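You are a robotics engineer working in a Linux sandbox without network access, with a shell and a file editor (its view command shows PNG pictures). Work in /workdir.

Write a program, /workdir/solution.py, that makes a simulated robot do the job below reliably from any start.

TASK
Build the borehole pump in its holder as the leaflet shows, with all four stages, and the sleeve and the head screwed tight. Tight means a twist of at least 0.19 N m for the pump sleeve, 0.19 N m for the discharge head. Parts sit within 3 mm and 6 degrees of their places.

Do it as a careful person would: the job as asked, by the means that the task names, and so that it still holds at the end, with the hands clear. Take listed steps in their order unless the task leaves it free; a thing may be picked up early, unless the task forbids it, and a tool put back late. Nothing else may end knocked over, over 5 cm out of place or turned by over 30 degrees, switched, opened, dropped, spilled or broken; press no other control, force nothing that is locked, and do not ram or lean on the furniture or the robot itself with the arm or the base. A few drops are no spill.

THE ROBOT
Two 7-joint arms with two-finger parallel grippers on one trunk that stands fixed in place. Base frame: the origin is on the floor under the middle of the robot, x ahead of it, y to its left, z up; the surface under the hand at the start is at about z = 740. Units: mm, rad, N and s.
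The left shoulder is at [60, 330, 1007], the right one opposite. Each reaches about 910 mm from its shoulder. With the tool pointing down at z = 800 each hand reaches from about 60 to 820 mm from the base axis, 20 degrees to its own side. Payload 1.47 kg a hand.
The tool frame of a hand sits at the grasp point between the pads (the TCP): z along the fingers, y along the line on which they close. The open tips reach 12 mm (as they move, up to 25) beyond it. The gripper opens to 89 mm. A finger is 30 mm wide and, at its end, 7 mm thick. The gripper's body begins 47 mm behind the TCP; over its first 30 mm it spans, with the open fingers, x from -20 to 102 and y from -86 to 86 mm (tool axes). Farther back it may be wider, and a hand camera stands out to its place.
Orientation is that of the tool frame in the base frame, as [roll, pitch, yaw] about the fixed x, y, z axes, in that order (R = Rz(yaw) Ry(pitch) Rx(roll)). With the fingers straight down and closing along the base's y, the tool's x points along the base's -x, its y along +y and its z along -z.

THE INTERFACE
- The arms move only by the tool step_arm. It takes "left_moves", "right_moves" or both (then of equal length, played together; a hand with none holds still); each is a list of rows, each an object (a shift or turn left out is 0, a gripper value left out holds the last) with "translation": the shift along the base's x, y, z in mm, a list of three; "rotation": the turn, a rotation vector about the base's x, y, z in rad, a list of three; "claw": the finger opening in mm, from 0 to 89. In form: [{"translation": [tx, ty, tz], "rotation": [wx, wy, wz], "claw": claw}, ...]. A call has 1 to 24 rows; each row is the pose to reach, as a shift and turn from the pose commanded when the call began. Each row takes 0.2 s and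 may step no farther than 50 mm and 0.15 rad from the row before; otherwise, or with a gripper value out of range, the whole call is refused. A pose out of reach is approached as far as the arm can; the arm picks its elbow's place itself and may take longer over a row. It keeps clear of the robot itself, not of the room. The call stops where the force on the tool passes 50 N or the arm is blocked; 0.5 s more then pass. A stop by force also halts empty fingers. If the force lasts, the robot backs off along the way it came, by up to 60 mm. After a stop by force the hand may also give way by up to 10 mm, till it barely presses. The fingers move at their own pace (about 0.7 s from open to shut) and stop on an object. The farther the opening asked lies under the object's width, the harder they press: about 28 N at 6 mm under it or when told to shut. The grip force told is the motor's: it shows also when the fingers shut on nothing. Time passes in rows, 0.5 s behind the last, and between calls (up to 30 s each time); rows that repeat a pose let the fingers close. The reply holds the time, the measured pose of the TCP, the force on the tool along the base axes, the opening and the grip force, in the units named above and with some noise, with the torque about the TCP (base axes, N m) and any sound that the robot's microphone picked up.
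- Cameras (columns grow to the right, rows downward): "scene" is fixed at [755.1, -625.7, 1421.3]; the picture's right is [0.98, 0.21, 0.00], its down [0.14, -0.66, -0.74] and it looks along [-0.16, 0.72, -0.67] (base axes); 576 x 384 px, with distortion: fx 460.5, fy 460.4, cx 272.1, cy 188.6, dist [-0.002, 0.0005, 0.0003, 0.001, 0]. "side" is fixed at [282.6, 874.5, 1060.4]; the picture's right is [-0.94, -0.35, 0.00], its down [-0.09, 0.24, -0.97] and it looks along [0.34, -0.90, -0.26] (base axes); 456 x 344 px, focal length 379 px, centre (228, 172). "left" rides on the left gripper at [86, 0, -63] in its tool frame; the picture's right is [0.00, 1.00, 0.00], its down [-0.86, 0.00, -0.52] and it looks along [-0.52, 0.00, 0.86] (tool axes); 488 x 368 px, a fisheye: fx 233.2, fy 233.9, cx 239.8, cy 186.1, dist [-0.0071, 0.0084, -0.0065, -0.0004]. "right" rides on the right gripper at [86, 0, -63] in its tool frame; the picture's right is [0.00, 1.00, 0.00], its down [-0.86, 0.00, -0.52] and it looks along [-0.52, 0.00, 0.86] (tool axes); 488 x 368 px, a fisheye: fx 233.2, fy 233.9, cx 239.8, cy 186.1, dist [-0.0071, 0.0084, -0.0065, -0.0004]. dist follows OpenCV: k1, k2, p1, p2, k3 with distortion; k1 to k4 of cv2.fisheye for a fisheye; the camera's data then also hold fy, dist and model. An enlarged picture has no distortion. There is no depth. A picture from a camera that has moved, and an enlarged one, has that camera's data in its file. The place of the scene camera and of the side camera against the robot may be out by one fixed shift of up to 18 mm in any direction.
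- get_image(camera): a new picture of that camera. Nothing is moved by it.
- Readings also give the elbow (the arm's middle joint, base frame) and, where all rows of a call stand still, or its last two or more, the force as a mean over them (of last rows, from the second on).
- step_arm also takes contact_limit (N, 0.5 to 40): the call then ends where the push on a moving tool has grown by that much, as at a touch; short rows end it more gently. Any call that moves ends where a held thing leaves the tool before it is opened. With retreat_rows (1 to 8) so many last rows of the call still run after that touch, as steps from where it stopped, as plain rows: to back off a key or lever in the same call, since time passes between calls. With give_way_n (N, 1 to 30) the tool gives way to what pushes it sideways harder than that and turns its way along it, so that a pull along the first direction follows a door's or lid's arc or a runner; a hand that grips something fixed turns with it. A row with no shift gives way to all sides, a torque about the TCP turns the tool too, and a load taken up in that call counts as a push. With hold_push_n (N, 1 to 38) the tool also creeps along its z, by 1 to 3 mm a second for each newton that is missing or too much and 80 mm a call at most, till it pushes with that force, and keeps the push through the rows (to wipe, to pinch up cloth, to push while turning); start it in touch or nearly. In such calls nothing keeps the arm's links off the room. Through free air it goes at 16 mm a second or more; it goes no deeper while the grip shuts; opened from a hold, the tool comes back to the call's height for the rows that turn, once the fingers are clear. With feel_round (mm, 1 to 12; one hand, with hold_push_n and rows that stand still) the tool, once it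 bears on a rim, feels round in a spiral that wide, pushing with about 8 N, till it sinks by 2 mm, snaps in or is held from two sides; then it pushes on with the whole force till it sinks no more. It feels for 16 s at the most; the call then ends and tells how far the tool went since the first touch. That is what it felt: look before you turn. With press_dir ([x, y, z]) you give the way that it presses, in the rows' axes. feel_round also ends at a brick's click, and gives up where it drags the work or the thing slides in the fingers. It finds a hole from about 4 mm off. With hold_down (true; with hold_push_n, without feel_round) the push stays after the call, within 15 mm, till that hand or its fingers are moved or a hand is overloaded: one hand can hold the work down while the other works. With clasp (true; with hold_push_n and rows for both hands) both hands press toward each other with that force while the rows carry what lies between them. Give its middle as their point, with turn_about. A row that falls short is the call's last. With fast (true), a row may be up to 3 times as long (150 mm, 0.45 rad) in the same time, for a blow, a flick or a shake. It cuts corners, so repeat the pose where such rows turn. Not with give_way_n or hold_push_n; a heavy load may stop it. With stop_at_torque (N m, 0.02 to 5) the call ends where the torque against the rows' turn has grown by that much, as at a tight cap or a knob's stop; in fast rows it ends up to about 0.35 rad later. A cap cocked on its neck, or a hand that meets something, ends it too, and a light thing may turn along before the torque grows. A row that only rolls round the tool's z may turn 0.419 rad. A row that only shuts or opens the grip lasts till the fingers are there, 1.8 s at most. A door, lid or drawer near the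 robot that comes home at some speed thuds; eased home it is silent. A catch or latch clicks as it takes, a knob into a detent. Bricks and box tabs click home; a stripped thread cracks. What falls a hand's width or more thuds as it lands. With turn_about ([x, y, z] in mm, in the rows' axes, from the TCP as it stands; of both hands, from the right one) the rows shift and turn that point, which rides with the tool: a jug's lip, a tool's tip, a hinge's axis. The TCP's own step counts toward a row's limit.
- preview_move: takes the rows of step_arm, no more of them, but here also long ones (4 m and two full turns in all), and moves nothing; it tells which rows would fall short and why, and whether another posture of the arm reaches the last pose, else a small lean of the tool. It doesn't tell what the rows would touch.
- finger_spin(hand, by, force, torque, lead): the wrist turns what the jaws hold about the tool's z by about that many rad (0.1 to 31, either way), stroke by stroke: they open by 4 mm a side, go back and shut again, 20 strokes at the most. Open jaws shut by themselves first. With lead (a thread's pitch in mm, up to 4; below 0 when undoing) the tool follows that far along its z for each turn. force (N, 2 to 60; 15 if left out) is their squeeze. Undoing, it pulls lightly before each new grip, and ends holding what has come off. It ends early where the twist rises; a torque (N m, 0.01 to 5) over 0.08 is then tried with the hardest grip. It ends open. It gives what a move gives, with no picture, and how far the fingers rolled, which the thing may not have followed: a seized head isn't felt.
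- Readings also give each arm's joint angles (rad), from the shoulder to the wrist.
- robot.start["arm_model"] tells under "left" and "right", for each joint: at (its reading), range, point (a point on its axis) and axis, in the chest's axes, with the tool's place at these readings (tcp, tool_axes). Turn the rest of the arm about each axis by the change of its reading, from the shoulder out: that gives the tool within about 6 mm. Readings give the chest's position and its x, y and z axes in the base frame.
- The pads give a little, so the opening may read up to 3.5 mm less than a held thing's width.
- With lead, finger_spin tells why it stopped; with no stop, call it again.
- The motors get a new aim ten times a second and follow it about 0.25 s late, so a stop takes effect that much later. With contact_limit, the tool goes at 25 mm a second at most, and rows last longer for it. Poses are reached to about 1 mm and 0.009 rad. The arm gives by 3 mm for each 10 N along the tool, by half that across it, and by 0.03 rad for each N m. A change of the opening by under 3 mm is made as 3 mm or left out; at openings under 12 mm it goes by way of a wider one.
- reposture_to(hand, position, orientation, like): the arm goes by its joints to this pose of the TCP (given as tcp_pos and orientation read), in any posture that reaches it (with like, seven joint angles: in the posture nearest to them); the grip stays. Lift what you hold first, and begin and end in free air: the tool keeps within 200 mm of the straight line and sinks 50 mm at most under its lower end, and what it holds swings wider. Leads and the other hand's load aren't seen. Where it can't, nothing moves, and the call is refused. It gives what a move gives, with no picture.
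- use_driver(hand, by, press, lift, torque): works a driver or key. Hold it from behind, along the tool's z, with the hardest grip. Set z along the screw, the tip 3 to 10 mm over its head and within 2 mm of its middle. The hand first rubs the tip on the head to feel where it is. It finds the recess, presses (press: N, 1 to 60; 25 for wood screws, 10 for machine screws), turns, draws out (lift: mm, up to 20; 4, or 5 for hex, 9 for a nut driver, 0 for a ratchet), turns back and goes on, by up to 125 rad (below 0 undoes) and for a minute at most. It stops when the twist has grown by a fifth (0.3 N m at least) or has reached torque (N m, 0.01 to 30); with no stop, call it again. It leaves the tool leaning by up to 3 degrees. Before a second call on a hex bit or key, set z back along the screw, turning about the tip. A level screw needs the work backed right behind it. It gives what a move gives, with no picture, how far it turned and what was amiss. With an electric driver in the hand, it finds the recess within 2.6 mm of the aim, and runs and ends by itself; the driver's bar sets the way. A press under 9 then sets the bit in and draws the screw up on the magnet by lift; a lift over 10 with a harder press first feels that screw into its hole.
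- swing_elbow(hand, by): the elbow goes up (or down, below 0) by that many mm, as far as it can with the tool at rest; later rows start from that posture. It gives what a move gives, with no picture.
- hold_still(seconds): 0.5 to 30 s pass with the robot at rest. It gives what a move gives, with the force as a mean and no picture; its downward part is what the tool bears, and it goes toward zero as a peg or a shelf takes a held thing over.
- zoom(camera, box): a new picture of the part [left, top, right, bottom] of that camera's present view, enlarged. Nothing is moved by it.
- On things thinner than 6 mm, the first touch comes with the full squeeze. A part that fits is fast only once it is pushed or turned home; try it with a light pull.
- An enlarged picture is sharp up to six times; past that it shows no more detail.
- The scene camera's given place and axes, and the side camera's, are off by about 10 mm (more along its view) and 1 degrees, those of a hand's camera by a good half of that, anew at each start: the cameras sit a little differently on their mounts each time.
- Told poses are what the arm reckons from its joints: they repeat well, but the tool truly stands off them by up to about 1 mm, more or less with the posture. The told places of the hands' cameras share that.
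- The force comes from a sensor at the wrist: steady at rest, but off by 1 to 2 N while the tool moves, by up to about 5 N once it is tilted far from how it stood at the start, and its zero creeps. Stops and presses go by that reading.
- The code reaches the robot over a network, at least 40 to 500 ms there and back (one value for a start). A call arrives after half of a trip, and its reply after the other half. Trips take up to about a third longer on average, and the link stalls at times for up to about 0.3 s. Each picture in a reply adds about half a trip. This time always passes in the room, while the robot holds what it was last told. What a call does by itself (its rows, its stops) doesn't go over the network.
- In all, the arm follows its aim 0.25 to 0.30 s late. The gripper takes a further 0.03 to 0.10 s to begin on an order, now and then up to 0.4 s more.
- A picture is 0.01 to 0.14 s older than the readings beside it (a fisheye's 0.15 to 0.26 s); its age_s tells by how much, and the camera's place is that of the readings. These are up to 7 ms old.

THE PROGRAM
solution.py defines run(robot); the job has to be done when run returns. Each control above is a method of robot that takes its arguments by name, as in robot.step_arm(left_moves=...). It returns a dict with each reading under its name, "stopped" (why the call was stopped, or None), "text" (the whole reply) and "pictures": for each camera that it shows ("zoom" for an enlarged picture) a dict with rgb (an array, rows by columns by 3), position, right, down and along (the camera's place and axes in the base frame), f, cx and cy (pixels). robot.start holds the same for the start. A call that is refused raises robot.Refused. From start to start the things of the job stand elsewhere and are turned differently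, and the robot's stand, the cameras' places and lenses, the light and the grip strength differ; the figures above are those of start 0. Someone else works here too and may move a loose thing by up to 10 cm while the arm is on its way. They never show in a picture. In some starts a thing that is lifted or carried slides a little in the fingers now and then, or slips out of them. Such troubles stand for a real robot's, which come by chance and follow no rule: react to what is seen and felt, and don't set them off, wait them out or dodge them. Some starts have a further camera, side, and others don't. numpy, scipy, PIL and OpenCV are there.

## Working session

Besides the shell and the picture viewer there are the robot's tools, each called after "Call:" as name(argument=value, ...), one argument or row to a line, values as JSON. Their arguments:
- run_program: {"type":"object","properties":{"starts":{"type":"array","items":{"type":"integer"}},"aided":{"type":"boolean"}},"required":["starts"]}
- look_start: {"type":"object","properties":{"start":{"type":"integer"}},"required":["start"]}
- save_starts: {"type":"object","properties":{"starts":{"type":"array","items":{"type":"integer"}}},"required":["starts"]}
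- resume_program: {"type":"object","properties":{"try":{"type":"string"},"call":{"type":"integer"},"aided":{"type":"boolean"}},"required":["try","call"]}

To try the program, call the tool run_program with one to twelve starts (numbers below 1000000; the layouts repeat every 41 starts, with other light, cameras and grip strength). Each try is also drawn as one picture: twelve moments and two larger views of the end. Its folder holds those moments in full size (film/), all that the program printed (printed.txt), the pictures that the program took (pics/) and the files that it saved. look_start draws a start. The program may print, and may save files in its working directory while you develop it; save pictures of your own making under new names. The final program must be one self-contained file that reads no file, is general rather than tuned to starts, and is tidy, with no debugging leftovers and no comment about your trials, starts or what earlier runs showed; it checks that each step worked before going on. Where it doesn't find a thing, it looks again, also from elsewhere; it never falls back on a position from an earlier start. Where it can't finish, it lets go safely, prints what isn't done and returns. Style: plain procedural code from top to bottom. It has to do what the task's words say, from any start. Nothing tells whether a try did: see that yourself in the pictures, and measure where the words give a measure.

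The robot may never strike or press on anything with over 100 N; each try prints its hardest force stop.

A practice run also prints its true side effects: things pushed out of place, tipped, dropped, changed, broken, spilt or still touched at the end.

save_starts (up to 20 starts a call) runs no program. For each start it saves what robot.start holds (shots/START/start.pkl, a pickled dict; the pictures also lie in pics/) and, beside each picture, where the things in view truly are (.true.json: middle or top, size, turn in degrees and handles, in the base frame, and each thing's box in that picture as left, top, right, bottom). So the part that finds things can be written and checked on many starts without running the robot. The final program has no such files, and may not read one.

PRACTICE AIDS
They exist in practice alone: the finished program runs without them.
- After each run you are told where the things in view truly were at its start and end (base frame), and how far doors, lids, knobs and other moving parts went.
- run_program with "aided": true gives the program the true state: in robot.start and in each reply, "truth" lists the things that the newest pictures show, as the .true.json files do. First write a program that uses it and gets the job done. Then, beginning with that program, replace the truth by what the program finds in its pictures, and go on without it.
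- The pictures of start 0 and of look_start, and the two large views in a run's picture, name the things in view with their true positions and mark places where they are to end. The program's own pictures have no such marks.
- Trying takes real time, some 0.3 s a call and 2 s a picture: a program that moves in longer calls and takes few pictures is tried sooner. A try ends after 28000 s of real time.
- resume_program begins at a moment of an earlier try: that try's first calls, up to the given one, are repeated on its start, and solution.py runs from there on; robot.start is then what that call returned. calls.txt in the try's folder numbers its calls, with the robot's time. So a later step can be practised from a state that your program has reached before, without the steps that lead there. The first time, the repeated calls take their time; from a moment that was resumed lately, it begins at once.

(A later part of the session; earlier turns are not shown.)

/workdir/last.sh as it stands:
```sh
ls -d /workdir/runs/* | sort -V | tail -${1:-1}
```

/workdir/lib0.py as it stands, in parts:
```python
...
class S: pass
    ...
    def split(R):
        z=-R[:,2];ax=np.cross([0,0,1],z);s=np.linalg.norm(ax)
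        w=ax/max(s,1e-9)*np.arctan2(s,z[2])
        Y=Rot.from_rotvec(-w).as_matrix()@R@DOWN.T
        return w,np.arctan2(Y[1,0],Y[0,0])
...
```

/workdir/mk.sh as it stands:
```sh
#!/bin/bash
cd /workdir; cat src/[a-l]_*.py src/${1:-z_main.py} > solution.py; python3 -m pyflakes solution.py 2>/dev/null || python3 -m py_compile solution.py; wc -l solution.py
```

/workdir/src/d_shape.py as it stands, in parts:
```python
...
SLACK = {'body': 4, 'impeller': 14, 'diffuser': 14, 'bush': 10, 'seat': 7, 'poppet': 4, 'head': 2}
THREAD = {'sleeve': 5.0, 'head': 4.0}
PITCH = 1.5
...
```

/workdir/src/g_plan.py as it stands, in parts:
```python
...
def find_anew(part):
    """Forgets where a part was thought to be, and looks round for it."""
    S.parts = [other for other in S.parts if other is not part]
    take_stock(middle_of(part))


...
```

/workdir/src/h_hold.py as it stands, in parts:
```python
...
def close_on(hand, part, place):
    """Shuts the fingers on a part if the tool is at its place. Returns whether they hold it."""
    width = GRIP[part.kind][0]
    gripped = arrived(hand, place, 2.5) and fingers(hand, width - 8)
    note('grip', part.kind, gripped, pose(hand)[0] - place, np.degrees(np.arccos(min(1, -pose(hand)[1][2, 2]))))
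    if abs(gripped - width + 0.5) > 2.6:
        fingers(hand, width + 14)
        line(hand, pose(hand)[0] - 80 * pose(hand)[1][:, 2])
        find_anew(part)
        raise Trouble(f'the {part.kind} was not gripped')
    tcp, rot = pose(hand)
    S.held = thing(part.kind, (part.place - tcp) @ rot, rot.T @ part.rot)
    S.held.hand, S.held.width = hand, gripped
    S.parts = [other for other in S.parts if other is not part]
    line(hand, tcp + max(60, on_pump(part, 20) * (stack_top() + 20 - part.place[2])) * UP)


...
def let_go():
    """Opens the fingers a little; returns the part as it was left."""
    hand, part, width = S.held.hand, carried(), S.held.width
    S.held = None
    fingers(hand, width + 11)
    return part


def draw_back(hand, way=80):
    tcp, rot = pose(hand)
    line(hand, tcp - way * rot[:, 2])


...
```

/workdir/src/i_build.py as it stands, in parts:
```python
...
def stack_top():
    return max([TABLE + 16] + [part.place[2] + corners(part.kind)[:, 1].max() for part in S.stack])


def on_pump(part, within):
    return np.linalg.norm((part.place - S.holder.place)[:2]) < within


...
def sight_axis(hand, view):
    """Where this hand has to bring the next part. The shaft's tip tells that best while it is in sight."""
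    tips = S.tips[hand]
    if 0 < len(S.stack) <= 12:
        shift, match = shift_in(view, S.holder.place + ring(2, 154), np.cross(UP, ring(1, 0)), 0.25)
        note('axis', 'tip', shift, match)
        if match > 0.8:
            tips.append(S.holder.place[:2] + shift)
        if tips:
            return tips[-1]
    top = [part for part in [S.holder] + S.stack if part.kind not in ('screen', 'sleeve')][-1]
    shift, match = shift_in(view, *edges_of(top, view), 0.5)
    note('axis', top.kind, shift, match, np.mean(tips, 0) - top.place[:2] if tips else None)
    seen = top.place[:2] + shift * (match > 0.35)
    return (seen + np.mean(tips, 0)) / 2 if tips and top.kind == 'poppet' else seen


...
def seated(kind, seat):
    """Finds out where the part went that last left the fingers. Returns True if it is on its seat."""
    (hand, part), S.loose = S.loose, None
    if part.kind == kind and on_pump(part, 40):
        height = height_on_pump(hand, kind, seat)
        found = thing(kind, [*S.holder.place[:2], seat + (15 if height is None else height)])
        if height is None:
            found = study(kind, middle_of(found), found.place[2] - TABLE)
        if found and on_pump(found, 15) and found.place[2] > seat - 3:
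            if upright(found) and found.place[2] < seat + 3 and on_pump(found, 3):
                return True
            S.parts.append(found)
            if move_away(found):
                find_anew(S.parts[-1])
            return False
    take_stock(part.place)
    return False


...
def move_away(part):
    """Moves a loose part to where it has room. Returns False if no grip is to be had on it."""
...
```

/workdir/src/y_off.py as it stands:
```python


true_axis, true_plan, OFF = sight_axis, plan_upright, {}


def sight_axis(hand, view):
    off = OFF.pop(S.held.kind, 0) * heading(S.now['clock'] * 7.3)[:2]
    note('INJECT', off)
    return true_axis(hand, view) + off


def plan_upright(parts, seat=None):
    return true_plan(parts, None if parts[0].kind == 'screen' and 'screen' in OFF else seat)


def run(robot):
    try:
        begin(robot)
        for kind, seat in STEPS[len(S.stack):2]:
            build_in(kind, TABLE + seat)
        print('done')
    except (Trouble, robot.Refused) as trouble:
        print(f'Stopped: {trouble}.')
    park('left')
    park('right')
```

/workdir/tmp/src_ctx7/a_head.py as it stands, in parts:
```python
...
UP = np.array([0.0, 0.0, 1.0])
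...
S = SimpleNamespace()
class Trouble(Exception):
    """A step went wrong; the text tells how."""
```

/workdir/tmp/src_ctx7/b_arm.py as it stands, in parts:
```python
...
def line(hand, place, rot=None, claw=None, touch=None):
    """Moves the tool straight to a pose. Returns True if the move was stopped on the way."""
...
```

```bash
cd /workdir; chmod +x last.sh; d=runs/050_start231; grep -v "stray\|mount\|\[('" $d/notes.txt | cut -c1-150 | head -50; cut -c1-140 $d/trace.txt | grep -v hold | sed -n 1,45p
```

```text
154 seated screen 3.0 0.36 0.34 0.31
167 pose screen 0.66 [573.37 179.22 788.48] 44.99
167 across screen 2.78 left 3.14 0.2 True
177 locate screen 0.5 0.48 [-0.    0.39 -0.02]
183 grip screen 57.7 [0.93 0.89 0.52] 33.62
184 put screen 0.05 [630. 450. 740.]
204 missing 0 ['screen']
216 pose screen 0.78 [626.77 447.13 750.8 ] 0.48
227 missing 0 ['screen']
241 pose screen 0.8 [626.66 447.47 750.82] 0.37
241 plan (1.025, 'left')
252 locate screen 0.74 0.72 [-0.09  0.92  0.  ]
257 grip screen 57.1 [0.76 0.08 0.7 ] 25.61
265 held screen [0.51 0.25 0.24 0.  ] [ 1.76 -0.17 -1.16 -0.  ] [0.58 0.84]
265 TRUTH screen [ 0.1  -0.08 -0.21] tilt 0 0.35 yaw -23.78
265 INJECT [-0. -0.]
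265 axis tip [-2.04 -2.19] 0.06
272 lower screen False 0.26 [-0.25 -0.67  0.26] [-0.5, 0.1, -0.3]
276 seated screen 6.0 0.61 0.58 0.55
203 153.9 step l [571.2, 179.2, 928.7] [-3.137, 0.002, -0.255] 70.3 [-0.2, -0.2, 0.2] [0.314, 0.244, -0.028, 1.848, 0.003, 1.052, 0.031] ["l
206 156.4 step l [570.9, 179.3, 963.0] [-3.137, 0.002, -0.255] 70.3 [-0.2, 0.1, -0.1] [0.312, 0.213, -0.026, 1.787, 0.002, 1.141, 0.031] ["l
207 158.8 repo l [628.2, 237.8, 962.6] [-3.142, 0.005, 1.213] 70.3 [-0.1, 0.2, -0.3] [0.178, 0.361, -0.023, 1.583, 0.014, 1.197, 1.365] []
208 159.8 step l [627.2, 237.1, 960.5] [-3.142, -0.007, 1.211] 88.8 [-0.2, 0.3, -0.1] [0.185, 0.358, -0.024, 1.597, 0.002, 1.187, 1.374] ["l
211 165.1 repo l [586.9, 99.1, 960.1] [-3.14, 0.0, -1.787] 88.8 [-0.2, 0.4, 0.2] [0.37, 0.361, 0.051, 1.593, -0.021, 1.187, -1.361] []
212 166.2 step l [586.8, 100.1, 960.0] [-3.14, 0.0, -1.785] 88.8 [0.0, 0.0, -0.2] [0.37, 0.358, 0.051, 1.597, -0.019, 1.185, -1.361] ["left 
215 174.7 repo l [575.1, 206.3, 963.6] [3.106, 0.581, 0.281] 88.8 [-0.5, 0.5, 0.0] [0.127, 0.709, -0.03, 1.051, 0.272, 1.908, 0.412] []
216 176.2 step l [618.5, 195.4, 861.9] [3.108, 0.585, 0.281] 70.8 [0.1, 0.2, -0.3] [0.129, 1.012, -0.016, 0.817, 0.269, 1.841, 0.408] ["left
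219 178.4 step l [601.6, 189.0, 832.8] [3.11, 0.586, 0.26] 70.8 [-0.3, 0.5, -0.2] [0.15, 0.939, -0.017, 1.028, 0.264, 1.71, 0.372] ["left jo
220 181.2 step l [578.9, 181.3, 795.2] [3.11, 0.586, 0.269] 70.8 [-0.1, 0.8, -0.1] [0.171, 0.88, -0.017, 1.244, 0.274, 1.552, 0.356] ["left 
221 183.2 step l [578.8, 182.0, 795.8] [3.11, 0.586, 0.27] 57.7 [-0.4, 0.3, 0.4] [0.171, 0.878, -0.017, 1.244, 0.274, 1.553, 0.356] ["left j
222 184.8 step l [578.5, 181.6, 928.3] [3.11, 0.586, 0.269] 57.7 [-0.5, 0.3, -4.8] [0.155, 0.756, -0.007, 1.073, 0.271, 1.836, 0.429] ["left
223 186.7 step l [578.1, 181.3, 979.5] [3.11, 0.588, 0.269] 57.7 [-0.5, 0.3, -0.8] [0.145, 0.766, 0.003, 0.915, 0.278, 1.983, 0.471] ["left 
224 189.0 repo l [629.7, 449.4, 967.7] [3.136, -0.199, 1.577] 57.1 [-0.2, -0.4, -0.8] [-0.105, 0.354, -0.035, 1.599, -0.201, 1.166, 1.515] [
225 190.6 step l [629.1, 448.3, 820.3] [3.136, -0.197, 1.577] 57.1 [0.0, 0.0, -0.8] [-0.094, 0.522, -0.059, 1.787, -0.229, 0.813, 1.587] ["l
226 193.8 step l [629.2, 448.7, 764.8] [3.138, -0.197, 1.577] 57.1 [-0.1, -0.2, 0.5] [-0.112, 0.627, -0.045, 1.796, -0.262, 0.705, 1.627] ["
227 195.1 step l [629.2, 448.7, 764.8] [3.138, -0.197, 1.577] 68.3 [0.0, -0.3, 0.0] [-0.112, 0.627, -0.045, 1.796, -0.262, 0.705, 1.627] ["l
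228 196.5 step l [628.9, 433.1, 842.9] [3.138, -0.197, 1.576] 68.3 [-0.2, 0.3, 0.2] [-0.086, 0.48, -0.038, 1.778, -0.234, 0.871, 1.607] ["le
229 199.6 step l [629.1, 433.4, 965.9] [3.138, -0.197, 1.576] 68.3 [-0.3, -0.3, -0.1] [-0.075, 0.346, -0.04, 1.611, -0.199, 1.166, 1.541] ["
230 202.2 repo l [567.2, 436.6, 1024.1] [-3.138, -0.297, 0.208] 68.3 [0.2, -0.1, -0.1] [-0.22, -0.082, 0.014, 2.063, -0.003, 0.864, 0.005] [
231 203.2 step l [568.6, 436.7, 1024.4] [3.136, -0.301, 0.211] 88.8 [-0.3, -0.1, 0.1] [-0.222, -0.079, 0.012, 2.059, 0.007, 0.862, -0.003] [
234 207.2 repo l [650.1, 526.3, 955.6] [3.14, 0.002, 1.706] 88.8 [0.0, 0.1, 0.0] [-0.304, 0.539, -0.024, 1.337, 0.014, 1.264, 1.375] []
235 208.2 step l [650.4, 526.5, 932.1] [3.14, 0.0, 1.706] 88.8 [-0.6, 0.0, 0.1] [-0.302, 0.552, -0.028, 1.386, 0.016, 1.203, 1.374] ["left j
238 210.8 step l [650.1, 526.3, 956.7] [3.138, 0.0, 1.704] 88.8 [-0.5, 0.0, 0.0] [-0.3, 0.538, -0.03, 1.339, 0.017, 1.262, 1.374] ["left joi
239 214.8 repo l [680.1, 384.7, 956.2] [-3.14, 0.002, -1.295] 88.8 [-0.2, 0.1, -0.2] [-0.089, 0.541, 0.003, 1.333, -0.003, 1.265, -1.381] []
240 215.8 step l [679.0, 385.2, 931.0] [-3.14, 0.001, -1.293] 88.8 [-0.2, -0.2, 0.3] [-0.091, 0.55, 0.005, 1.393, -0.005, 1.199, -1.379] ["l
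243 223.2 step l [679.4, 385.6, 956.4] [-3.14, -0.002, -1.293] 88.8 [-0.2, 0.0, 0.2] [-0.094, 0.539, 0.007, 1.337, -0.003, 1.265, -1.381] ["
244 225.6 repo l [564.6, 434.3, 1023.8] [3.142, -0.297, 0.203] 88.8 [-0.2, -0.1, -0.4] [-0.161, -0.091, -0.042, 2.075, -0.005, 0.862, 0.003]
245 226.7 step l [564.7, 434.3, 1024.8] [-3.138, -0.302, 0.201] 88.8 [0.1, 0.2, 0.0] [-0.161, -0.096, -0.042, 2.079, -0.009, 0.857, 0.003] [
248 230.8 repo l [650.3, 526.5, 956.0] [-3.14, 0.002, 1.705] 88.8 [-0.2, 0.1, 0.0] [-0.3, 0.545, -0.03, 1.328, 0.017, 1.271, 1.375] []
249 231.8 step l [649.7, 526.0, 930.6] [-3.14, 0.0, 1.704] 88.8 [-0.3, 0.1, 0.0] [-0.297, 0.553, -0.031, 1.388, 0.017, 1.203, 1.374] ["left 
252 234.5 step l [649.9, 526.2, 956.2] [3.141, 0.0, 1.704] 88.8 [-0.6, 0.3, -0.2] [-0.295, 0.541, -0.035, 1.333, 0.019, 1.267, 1.372] ["left
253 238.4 repo l [680.4, 385.2, 956.1] [-3.14, 0.001, -1.293] 88.8 [-0.5, 0.2, -0.3] [-0.101, 0.543, 0.019, 1.33, -0.012, 1.267, -1.375] []
254 240.2 step l [678.9, 384.7, 931.3] [-3.14, 0.001, -1.292] 88.8 [-0.5, -0.1, -0.1] [-0.101, 0.548, 0.019, 1.393, -0.014, 1.199, -1.372] [
257 247.3 step l [678.3, 385.3, 954.9] [3.14, 0.0, -1.3] 88.8 [-0.7, 0.3, 0.1] [-0.106, 0.539, 0.023, 1.34, -0.012, 1.264, -1.384] ["left jo
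258 249.0 repo l [600.2, 474.0, 960.7] [-3.138, -0.44, -0.784] 88.8 [-0.2, 0.3, 0.1] [-0.398, 0.185, 0.003, 1.913, 0.51, 0.929, -1.464] []
259 251.2 step l [600.9, 474.0, 849.9] [3.14, -0.438, -0.787] 70.8 [-0.2, 0.0, 0.3] [-0.407, 0.353, 0.04, 2.007, 0.627, 0.698, -1.628] ["lef
262 253.5 step l [609.9, 463.8, 816.0] [3.14, -0.438, -0.787] 70.8 [-0.7, 0.1, 0.3] [-0.396, 0.433, 0.065, 1.998, 0.661, 0.625, -1.655] ["le
263 256.1 step l [625.1, 450.5, 776.7] [3.14, -0.438, -0.787] 70.8 [-0.4, -0.6, 0.2] [-0.382, 0.543, 0.096, 1.957, 0.695, 0.545, -1.676] ["l
264 257.5 step l [625.0, 450.8, 776.7] [3.135, -0.447, -0.784] 57.1 [-0.3, 0.1, 0.2] [-0.391, 0.545, 0.101, 1.955, 0.703, 0.548, -1.686] ["l
265 258.7 step l [624.9, 450.6, 836.8] [-3.14, -0.442, -0.785] 57.1 [-0.6, 0.1, -0.4] [-0.368, 0.415, 0.066, 1.963, 0.628, 0.648, -1.581] ["
266 260.6 step l [624.2, 451.4, 981.2] [-3.14, -0.442, -0.787] 57.1 [-0.3, 0.2, -0.4] [-0.361, 0.211, 0.021, 1.826, 0.483, 0.962, -1.379] ["
267 262.6 repo l [553.2, 251.2, 980.8] [3.137, -0.45, -1.304] 57.1 [-0.2, 0.3, -0.9] [-0.199, 0.01, 0.188, 2.059, 0.515, 1.021, -1.578] []
268 264.6 step l [552.0, 248.4, 940.5] [3.131, -0.442, -1.302] 57.1 [-0.9, 0.5, -0.3] [-0.187, 0.056, 0.195, 2.122, 0.532, 0.922, -1.613] ["
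271 267.3 step l [571.8, 182.3, 941.1] [3.138, -0.449, -1.307] 57.1 [-0.9, 0.0, -0.4] [-0.103, 0.127, 0.257, 2.051, 0.513, 0.852, -1.48] ["l
```

View /workdir/runs/050_start231/film.png

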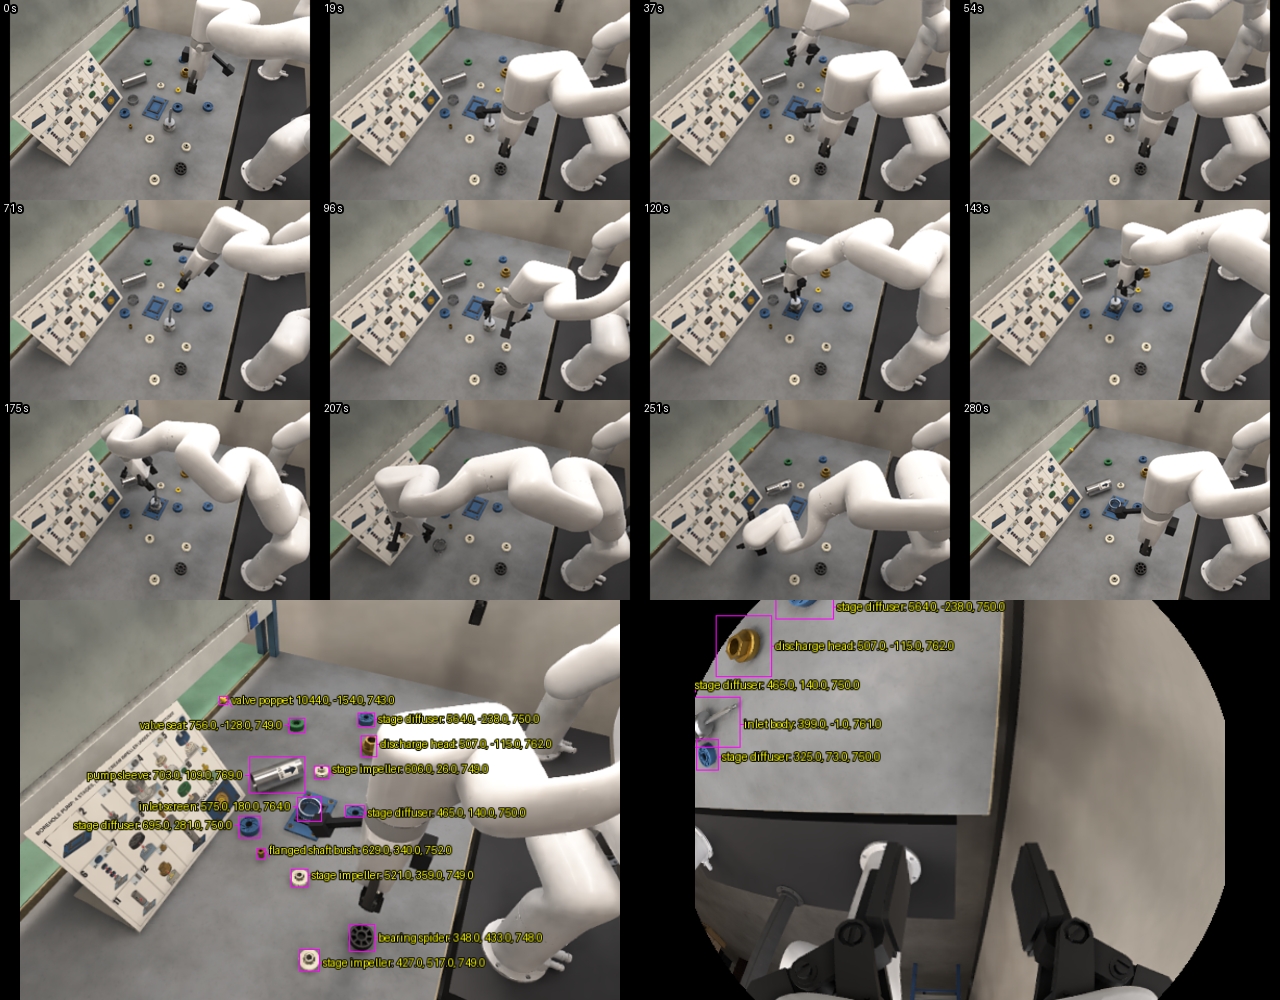

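```bash
cd /workdir; cat runs/04[3-5]*/notes.txt | grep "lower .* False" | python3 -c "
import sys,collections,numpy as np
d=collections.defaultdict(list)
for l in sys.stdin: d[l.split()[2]].append(float(l.strip().split(',')[-1][:-1]))
for k,v in d.items(): print(k,np.percentile(v,[5,50,95]).round(1),len(v))"; cat runs/04[0-9]*/notes.txt | grep "axis tip" | awk '{print $NF}' | sort -n | head -20 | tr '\n' ' '; cat runs/04[0-9]*/notes.txt | grep -c "axis tip"; grep "axis tip" runs/04[0-9]*/notes.txt | awk '$NF<0.55' | head -12
```

```text
body [-4.4 -4.  -3.7] 12
screen [-0.5 -0.4  0.2] 12
impeller [-0.6 -0.   0.8] 44
diffuser [-0.6 -0.2  0.7] 44
spider [-0.6 -0.3  1. ] 11
bush [-0.8  0.   3.8] 11
seat [-1.  -0.2  0.2] 11
poppet [-0.4  0.   0.9] 11
sleeve [-4.9 -3.5 -2.7] 11
head [-4.8 -3.3  0.3] 9
0.43 0.51 0.6 0.61 0.71 0.73 0.73 0.74 0.74 0.76 0.76 0.77 0.77 0.78 0.79 0.8 0.8 0.8 0.8 0.8 290
runs/040_start180/notes.txt:394 axis tip [-3.37  1.98] 0.51
runs/045_start224/notes.txt:490 axis tip [-0.24 -1.46] 0.43
```

```bash
cd /workdir; python3 - <<'EOF'
def sub(f,a,b):
    s=open(f).read(); assert s.count(a)==1,(f,a,s.count(a)); open(f,'w').write(s.replace(a,b))
sub('src/h_hold.py',"""    line(hand, tcp + max(60, on_pump(part, 20) * (stack_top() + 20 - part.place[2])) * UP)
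""","""    if not on_pump(part, 20):
        line(hand, tcp + 60 * UP)
    elif line(hand, tcp + max(60, stack_top() + 20 - part.place[2]) * UP, touch=8 if part.kind in HEAVY else 2.5):
        line(hand, tcp)
        S.loose = hand, let_go()
        draw_back(hand)
        raise Trouble(f'the {part.kind} is caught on the pump')
""")
sub('src/d_shape.py',"THREAD = {","HEAVY = ('body', 'sleeve', 'head')\nTHREAD = {")
sub('src/i_build.py',"""            if move_away(found):
                find_anew(S.parts[-1])
""","""            move_away(found)
""")
sub('src/i_build.py',"""        if match > 0.8:
""","""        if match < 0.2:
            raise Trouble('the shaft is not seen')
        if match > 0.8:
""")
EOF
./mk.sh y_off.py
```

```text
1588 solution.py
```

Call:
resume_program(
  try="045_start231",
  call=113,
  aided=true,
)

```text
start 231: the program ran to its end; ended at 229 s after 51 calls; force stops 0; side effects: none; picture: runs/051_start231/film.png
truly, at the start (base frame, mm): inlet body middle [464.0, 261.0, 813.0], turned -114.0 degrees; inlet screen middle [696.0, 189.0, 752.0], turned -12.0 degrees; stage impeller middle [357.0, 329.0, 749.0], turned 53.0 degrees; stage diffuser middle [695.0, 281.0, 750.0], turned -41.0 degrees; stage impeller middle [427.0, 517.0, 749.0], turned -17.0 degrees; stage diffuser middle [564.0, -238.0, 750.0], turned -21.0 degrees; stage impeller middle [606.0, 26.0, 749.0], turned -170.0 degrees; stage diffuser middle [325.0, 73.0, 750.0], turned 91.0 degrees; stage impeller middle [521.0, 359.0, 749.0], turned -125.0 degrees; stage diffuser middle [465.0, 140.0, 750.0], turned -1.0 degrees; bearing spider middle [348.0, 433.0, 748.0], turned 151.0 degrees; flanged shaft bush middle [629.0, 340.0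, 752.0], turned 147.0 degrees; valve seat middle [756.0, -128.0, 749.0], turned 12.0 degrees; valve poppet middle [503.0, 25.0, 754.0], turned -157.0 degrees; pump sleeve middle [754.0, 67.0, 769.0], turned -41.0 degrees; discharge head middle [507.0, -115.0, 762.0], turned -147.0 degrees
truly, at the end (base frame, mm): inlet body middle [570.0, 179.0, 821.0], turned -90.0 degrees; inlet screen middle [570.0, 179.0, 770.0], turned 58.0 degrees; stage impeller middle [357.0, 329.0, 749.0], turned 53.0 degrees; stage diffuser middle [695.0, 281.0, 750.0], turned -41.0 degrees; stage impeller middle [427.0, 517.0, 749.0], turned -17.0 degrees; stage diffuser middle [564.0, -238.0, 750.0], turned -21.0 degrees; stage impeller middle [606.0, 26.0, 749.0], turned -170.0 degrees; stage diffuser middle [325.0, 73.0, 750.0], turned 91.0 degrees; stage impeller middle [521.0, 359.0, 749.0], turned -125.0 degrees; stage diffuser middle [465.0, 140.0, 750.0], turned -1.0 degrees; bearing spider middle [348.0, 433.0, 748.0], turned 151.0 degrees; flanged shaft bush middle [629.0, 340.0, 752.0], turned 147.0 degrees; valve seat middle [756.0, -128.0, 749.0], turned 12.0 degrees; valve poppet middle [503.0, 25.0, 754.0], turned -157.0 degrees; pump sleeve middle [754.0, 67.0, 769.0], turned -41.0 degrees; discharge head middle [507.0, -115.0, 762.0], turned -147.0 degrees
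Trying again: the screen is caught on the pump.
Trying again: the screen is caught on the pump.
done
```

```bash
cd /workdir; d=$(./last.sh); echo $d; grep -v "stray\|mount\|\[('\| body" $d/notes.txt | cut -c1-150 | head -50;  cut -c1-110 $d/trace.txt | grep -v hold | sed -n 10,20p
```

```text
/workdir/runs/051_start231
154 seated screen 5.0 0.36 0.34 0.32
167 pose screen 0.65 [574.72 179.58 789.91] 134.96
167 across screen 2.77 left 3.14 0.2 True
177 locate screen 0.52 0.53 [-0.12  0.78 -0.01]
182 grip screen 57.7 [0.16 0.04 0.12] 33.57
187 TROUBLE the screen is caught on the pump
189 seated screen 0.0 0.33 0.33 0.29
201 pose screen 0.64 [573.44 179.4  788.89] 45.38
201 across screen 2.34 left 3.14 0.2 True
211 locate screen 0.52 0.55 [-0.09  0.52 -0.02]
217 grip screen 56.8 [ 0.74  0.2  -0.24] 33.96
221 TROUBLE the screen is caught on the pump
224 seated screen 0.0 0.48 0.48 0.19
220 180.8 step l [577.8, 181.2, 795.6] [3.11, 0.585, 0.276] 70.8 [-0.4, 0.3, -0.3] [0.162, 0.871, -0.002, 1.25
221 182.7 step l [577.9, 181.5, 795.4] [3.107, 0.585, 0.274] 57.7 [-1.0, 0.8, -0.3] [0.161, 0.869, -0.002, 1.2
222 183.8 step l [578.0, 181.6, 798.1] [3.105, 0.583, 0.274] 57.7 [-0.6, 0.7, -0.8] [0.161, 0.864, -0.002, 1.2
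223 184.8 step l [577.7, 181.6, 795.7] [3.106, 0.585, 0.274] 57.7 [-1.0, 1.0, -0.5] [0.161, 0.869, -0.002, 1.2
224 186.1 step l [578.2, 180.9, 795.6] [3.106, 0.585, 0.274] 68.3 [0.1, 0.4, -0.2] [0.161, 0.871, -0.002, 1.25
225 187.5 step l [619.7, 196.1, 862.3] [3.105, 0.583, 0.274] 68.9 [-0.1, 0.5, -0.1] [0.119, 1.016, 0.005, 0.81
226 188.7 step l [620.5, 196.6, 928.7] [3.105, 0.581, 0.272] 68.3 [-0.1, 0.6, -0.5] [0.103, 1.159, 0.044, 0.36
229 191.6 step l [575.4, 206.9, 969.7] [3.107, 0.583, 0.272] 68.9 [-0.4, 0.3, -0.2] [0.04, 0.719, 0.126, 1.023
230 193.4 repo l [627.9, 237.7, 961.9] [3.142, 0.002, 1.213] 68.3 [-0.3, 0.0, 0.0] [0.185, 0.361, -0.03, 1.587
231 194.4 step l [628.0, 237.4, 960.9] [3.142, 0.002, 1.213] 88.5 [0.2, 0.1, 0.2] [0.185, 0.361, -0.03, 1.59, 
234 199.8 repo l [586.6, 99.4, 960.1] [-3.136, 0.0, -1.786] 88.5 [-0.2, 0.0, 0.1] [0.363, 0.358, 0.061, 1.599,
```

```bash
cd /workdir; ./mk.sh; cat stats.py | head -30
```

```text
1578 solution.py
import json,glob,pickle,numpy as np
from collections import defaultdict
def truth(s):
    T={}
    for f in glob.glob(f'shots/{s}/pics/*.true.json'):
        for t in json.load(open(f))['things']:
            T[(t['name'],tuple(t['centre']))]=t
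    return list(T.values())
if __name__=='__main__':
  D=defaultdict(list)
  for s in range(41):
    T=truth(s)
    d=pickle.load(open(f'shots/{s}/start.pkl','rb'))
    P=np.array([t['centre'][:2] for t in T]); 
    dd=np.linalg.norm(P[:,None]-P[None],axis=2)+np.eye(len(P))*1e3
    sl=[t for t in T if t['name']=='pump sleeve']
    print(s,len(T),'mind',dd.min().round(),list(d['pictures']),d['left_tcp_pos'],d['right_tcp_pos'],[(x['centre'],x['yaw'],x['tilt']) for x in sl], d['chest position'],d['pictures']['left']['f'],d['pictures']['left']['rgb'].shape)
    for t in T: D[t['name']].append(t['centre']+[t['tilt'],t['foot_top_z'][0]]+t['size'])
  for k,v in D.items():
    v=np.array(v); print(k,len(v),v.min(0),v.max(0))
```

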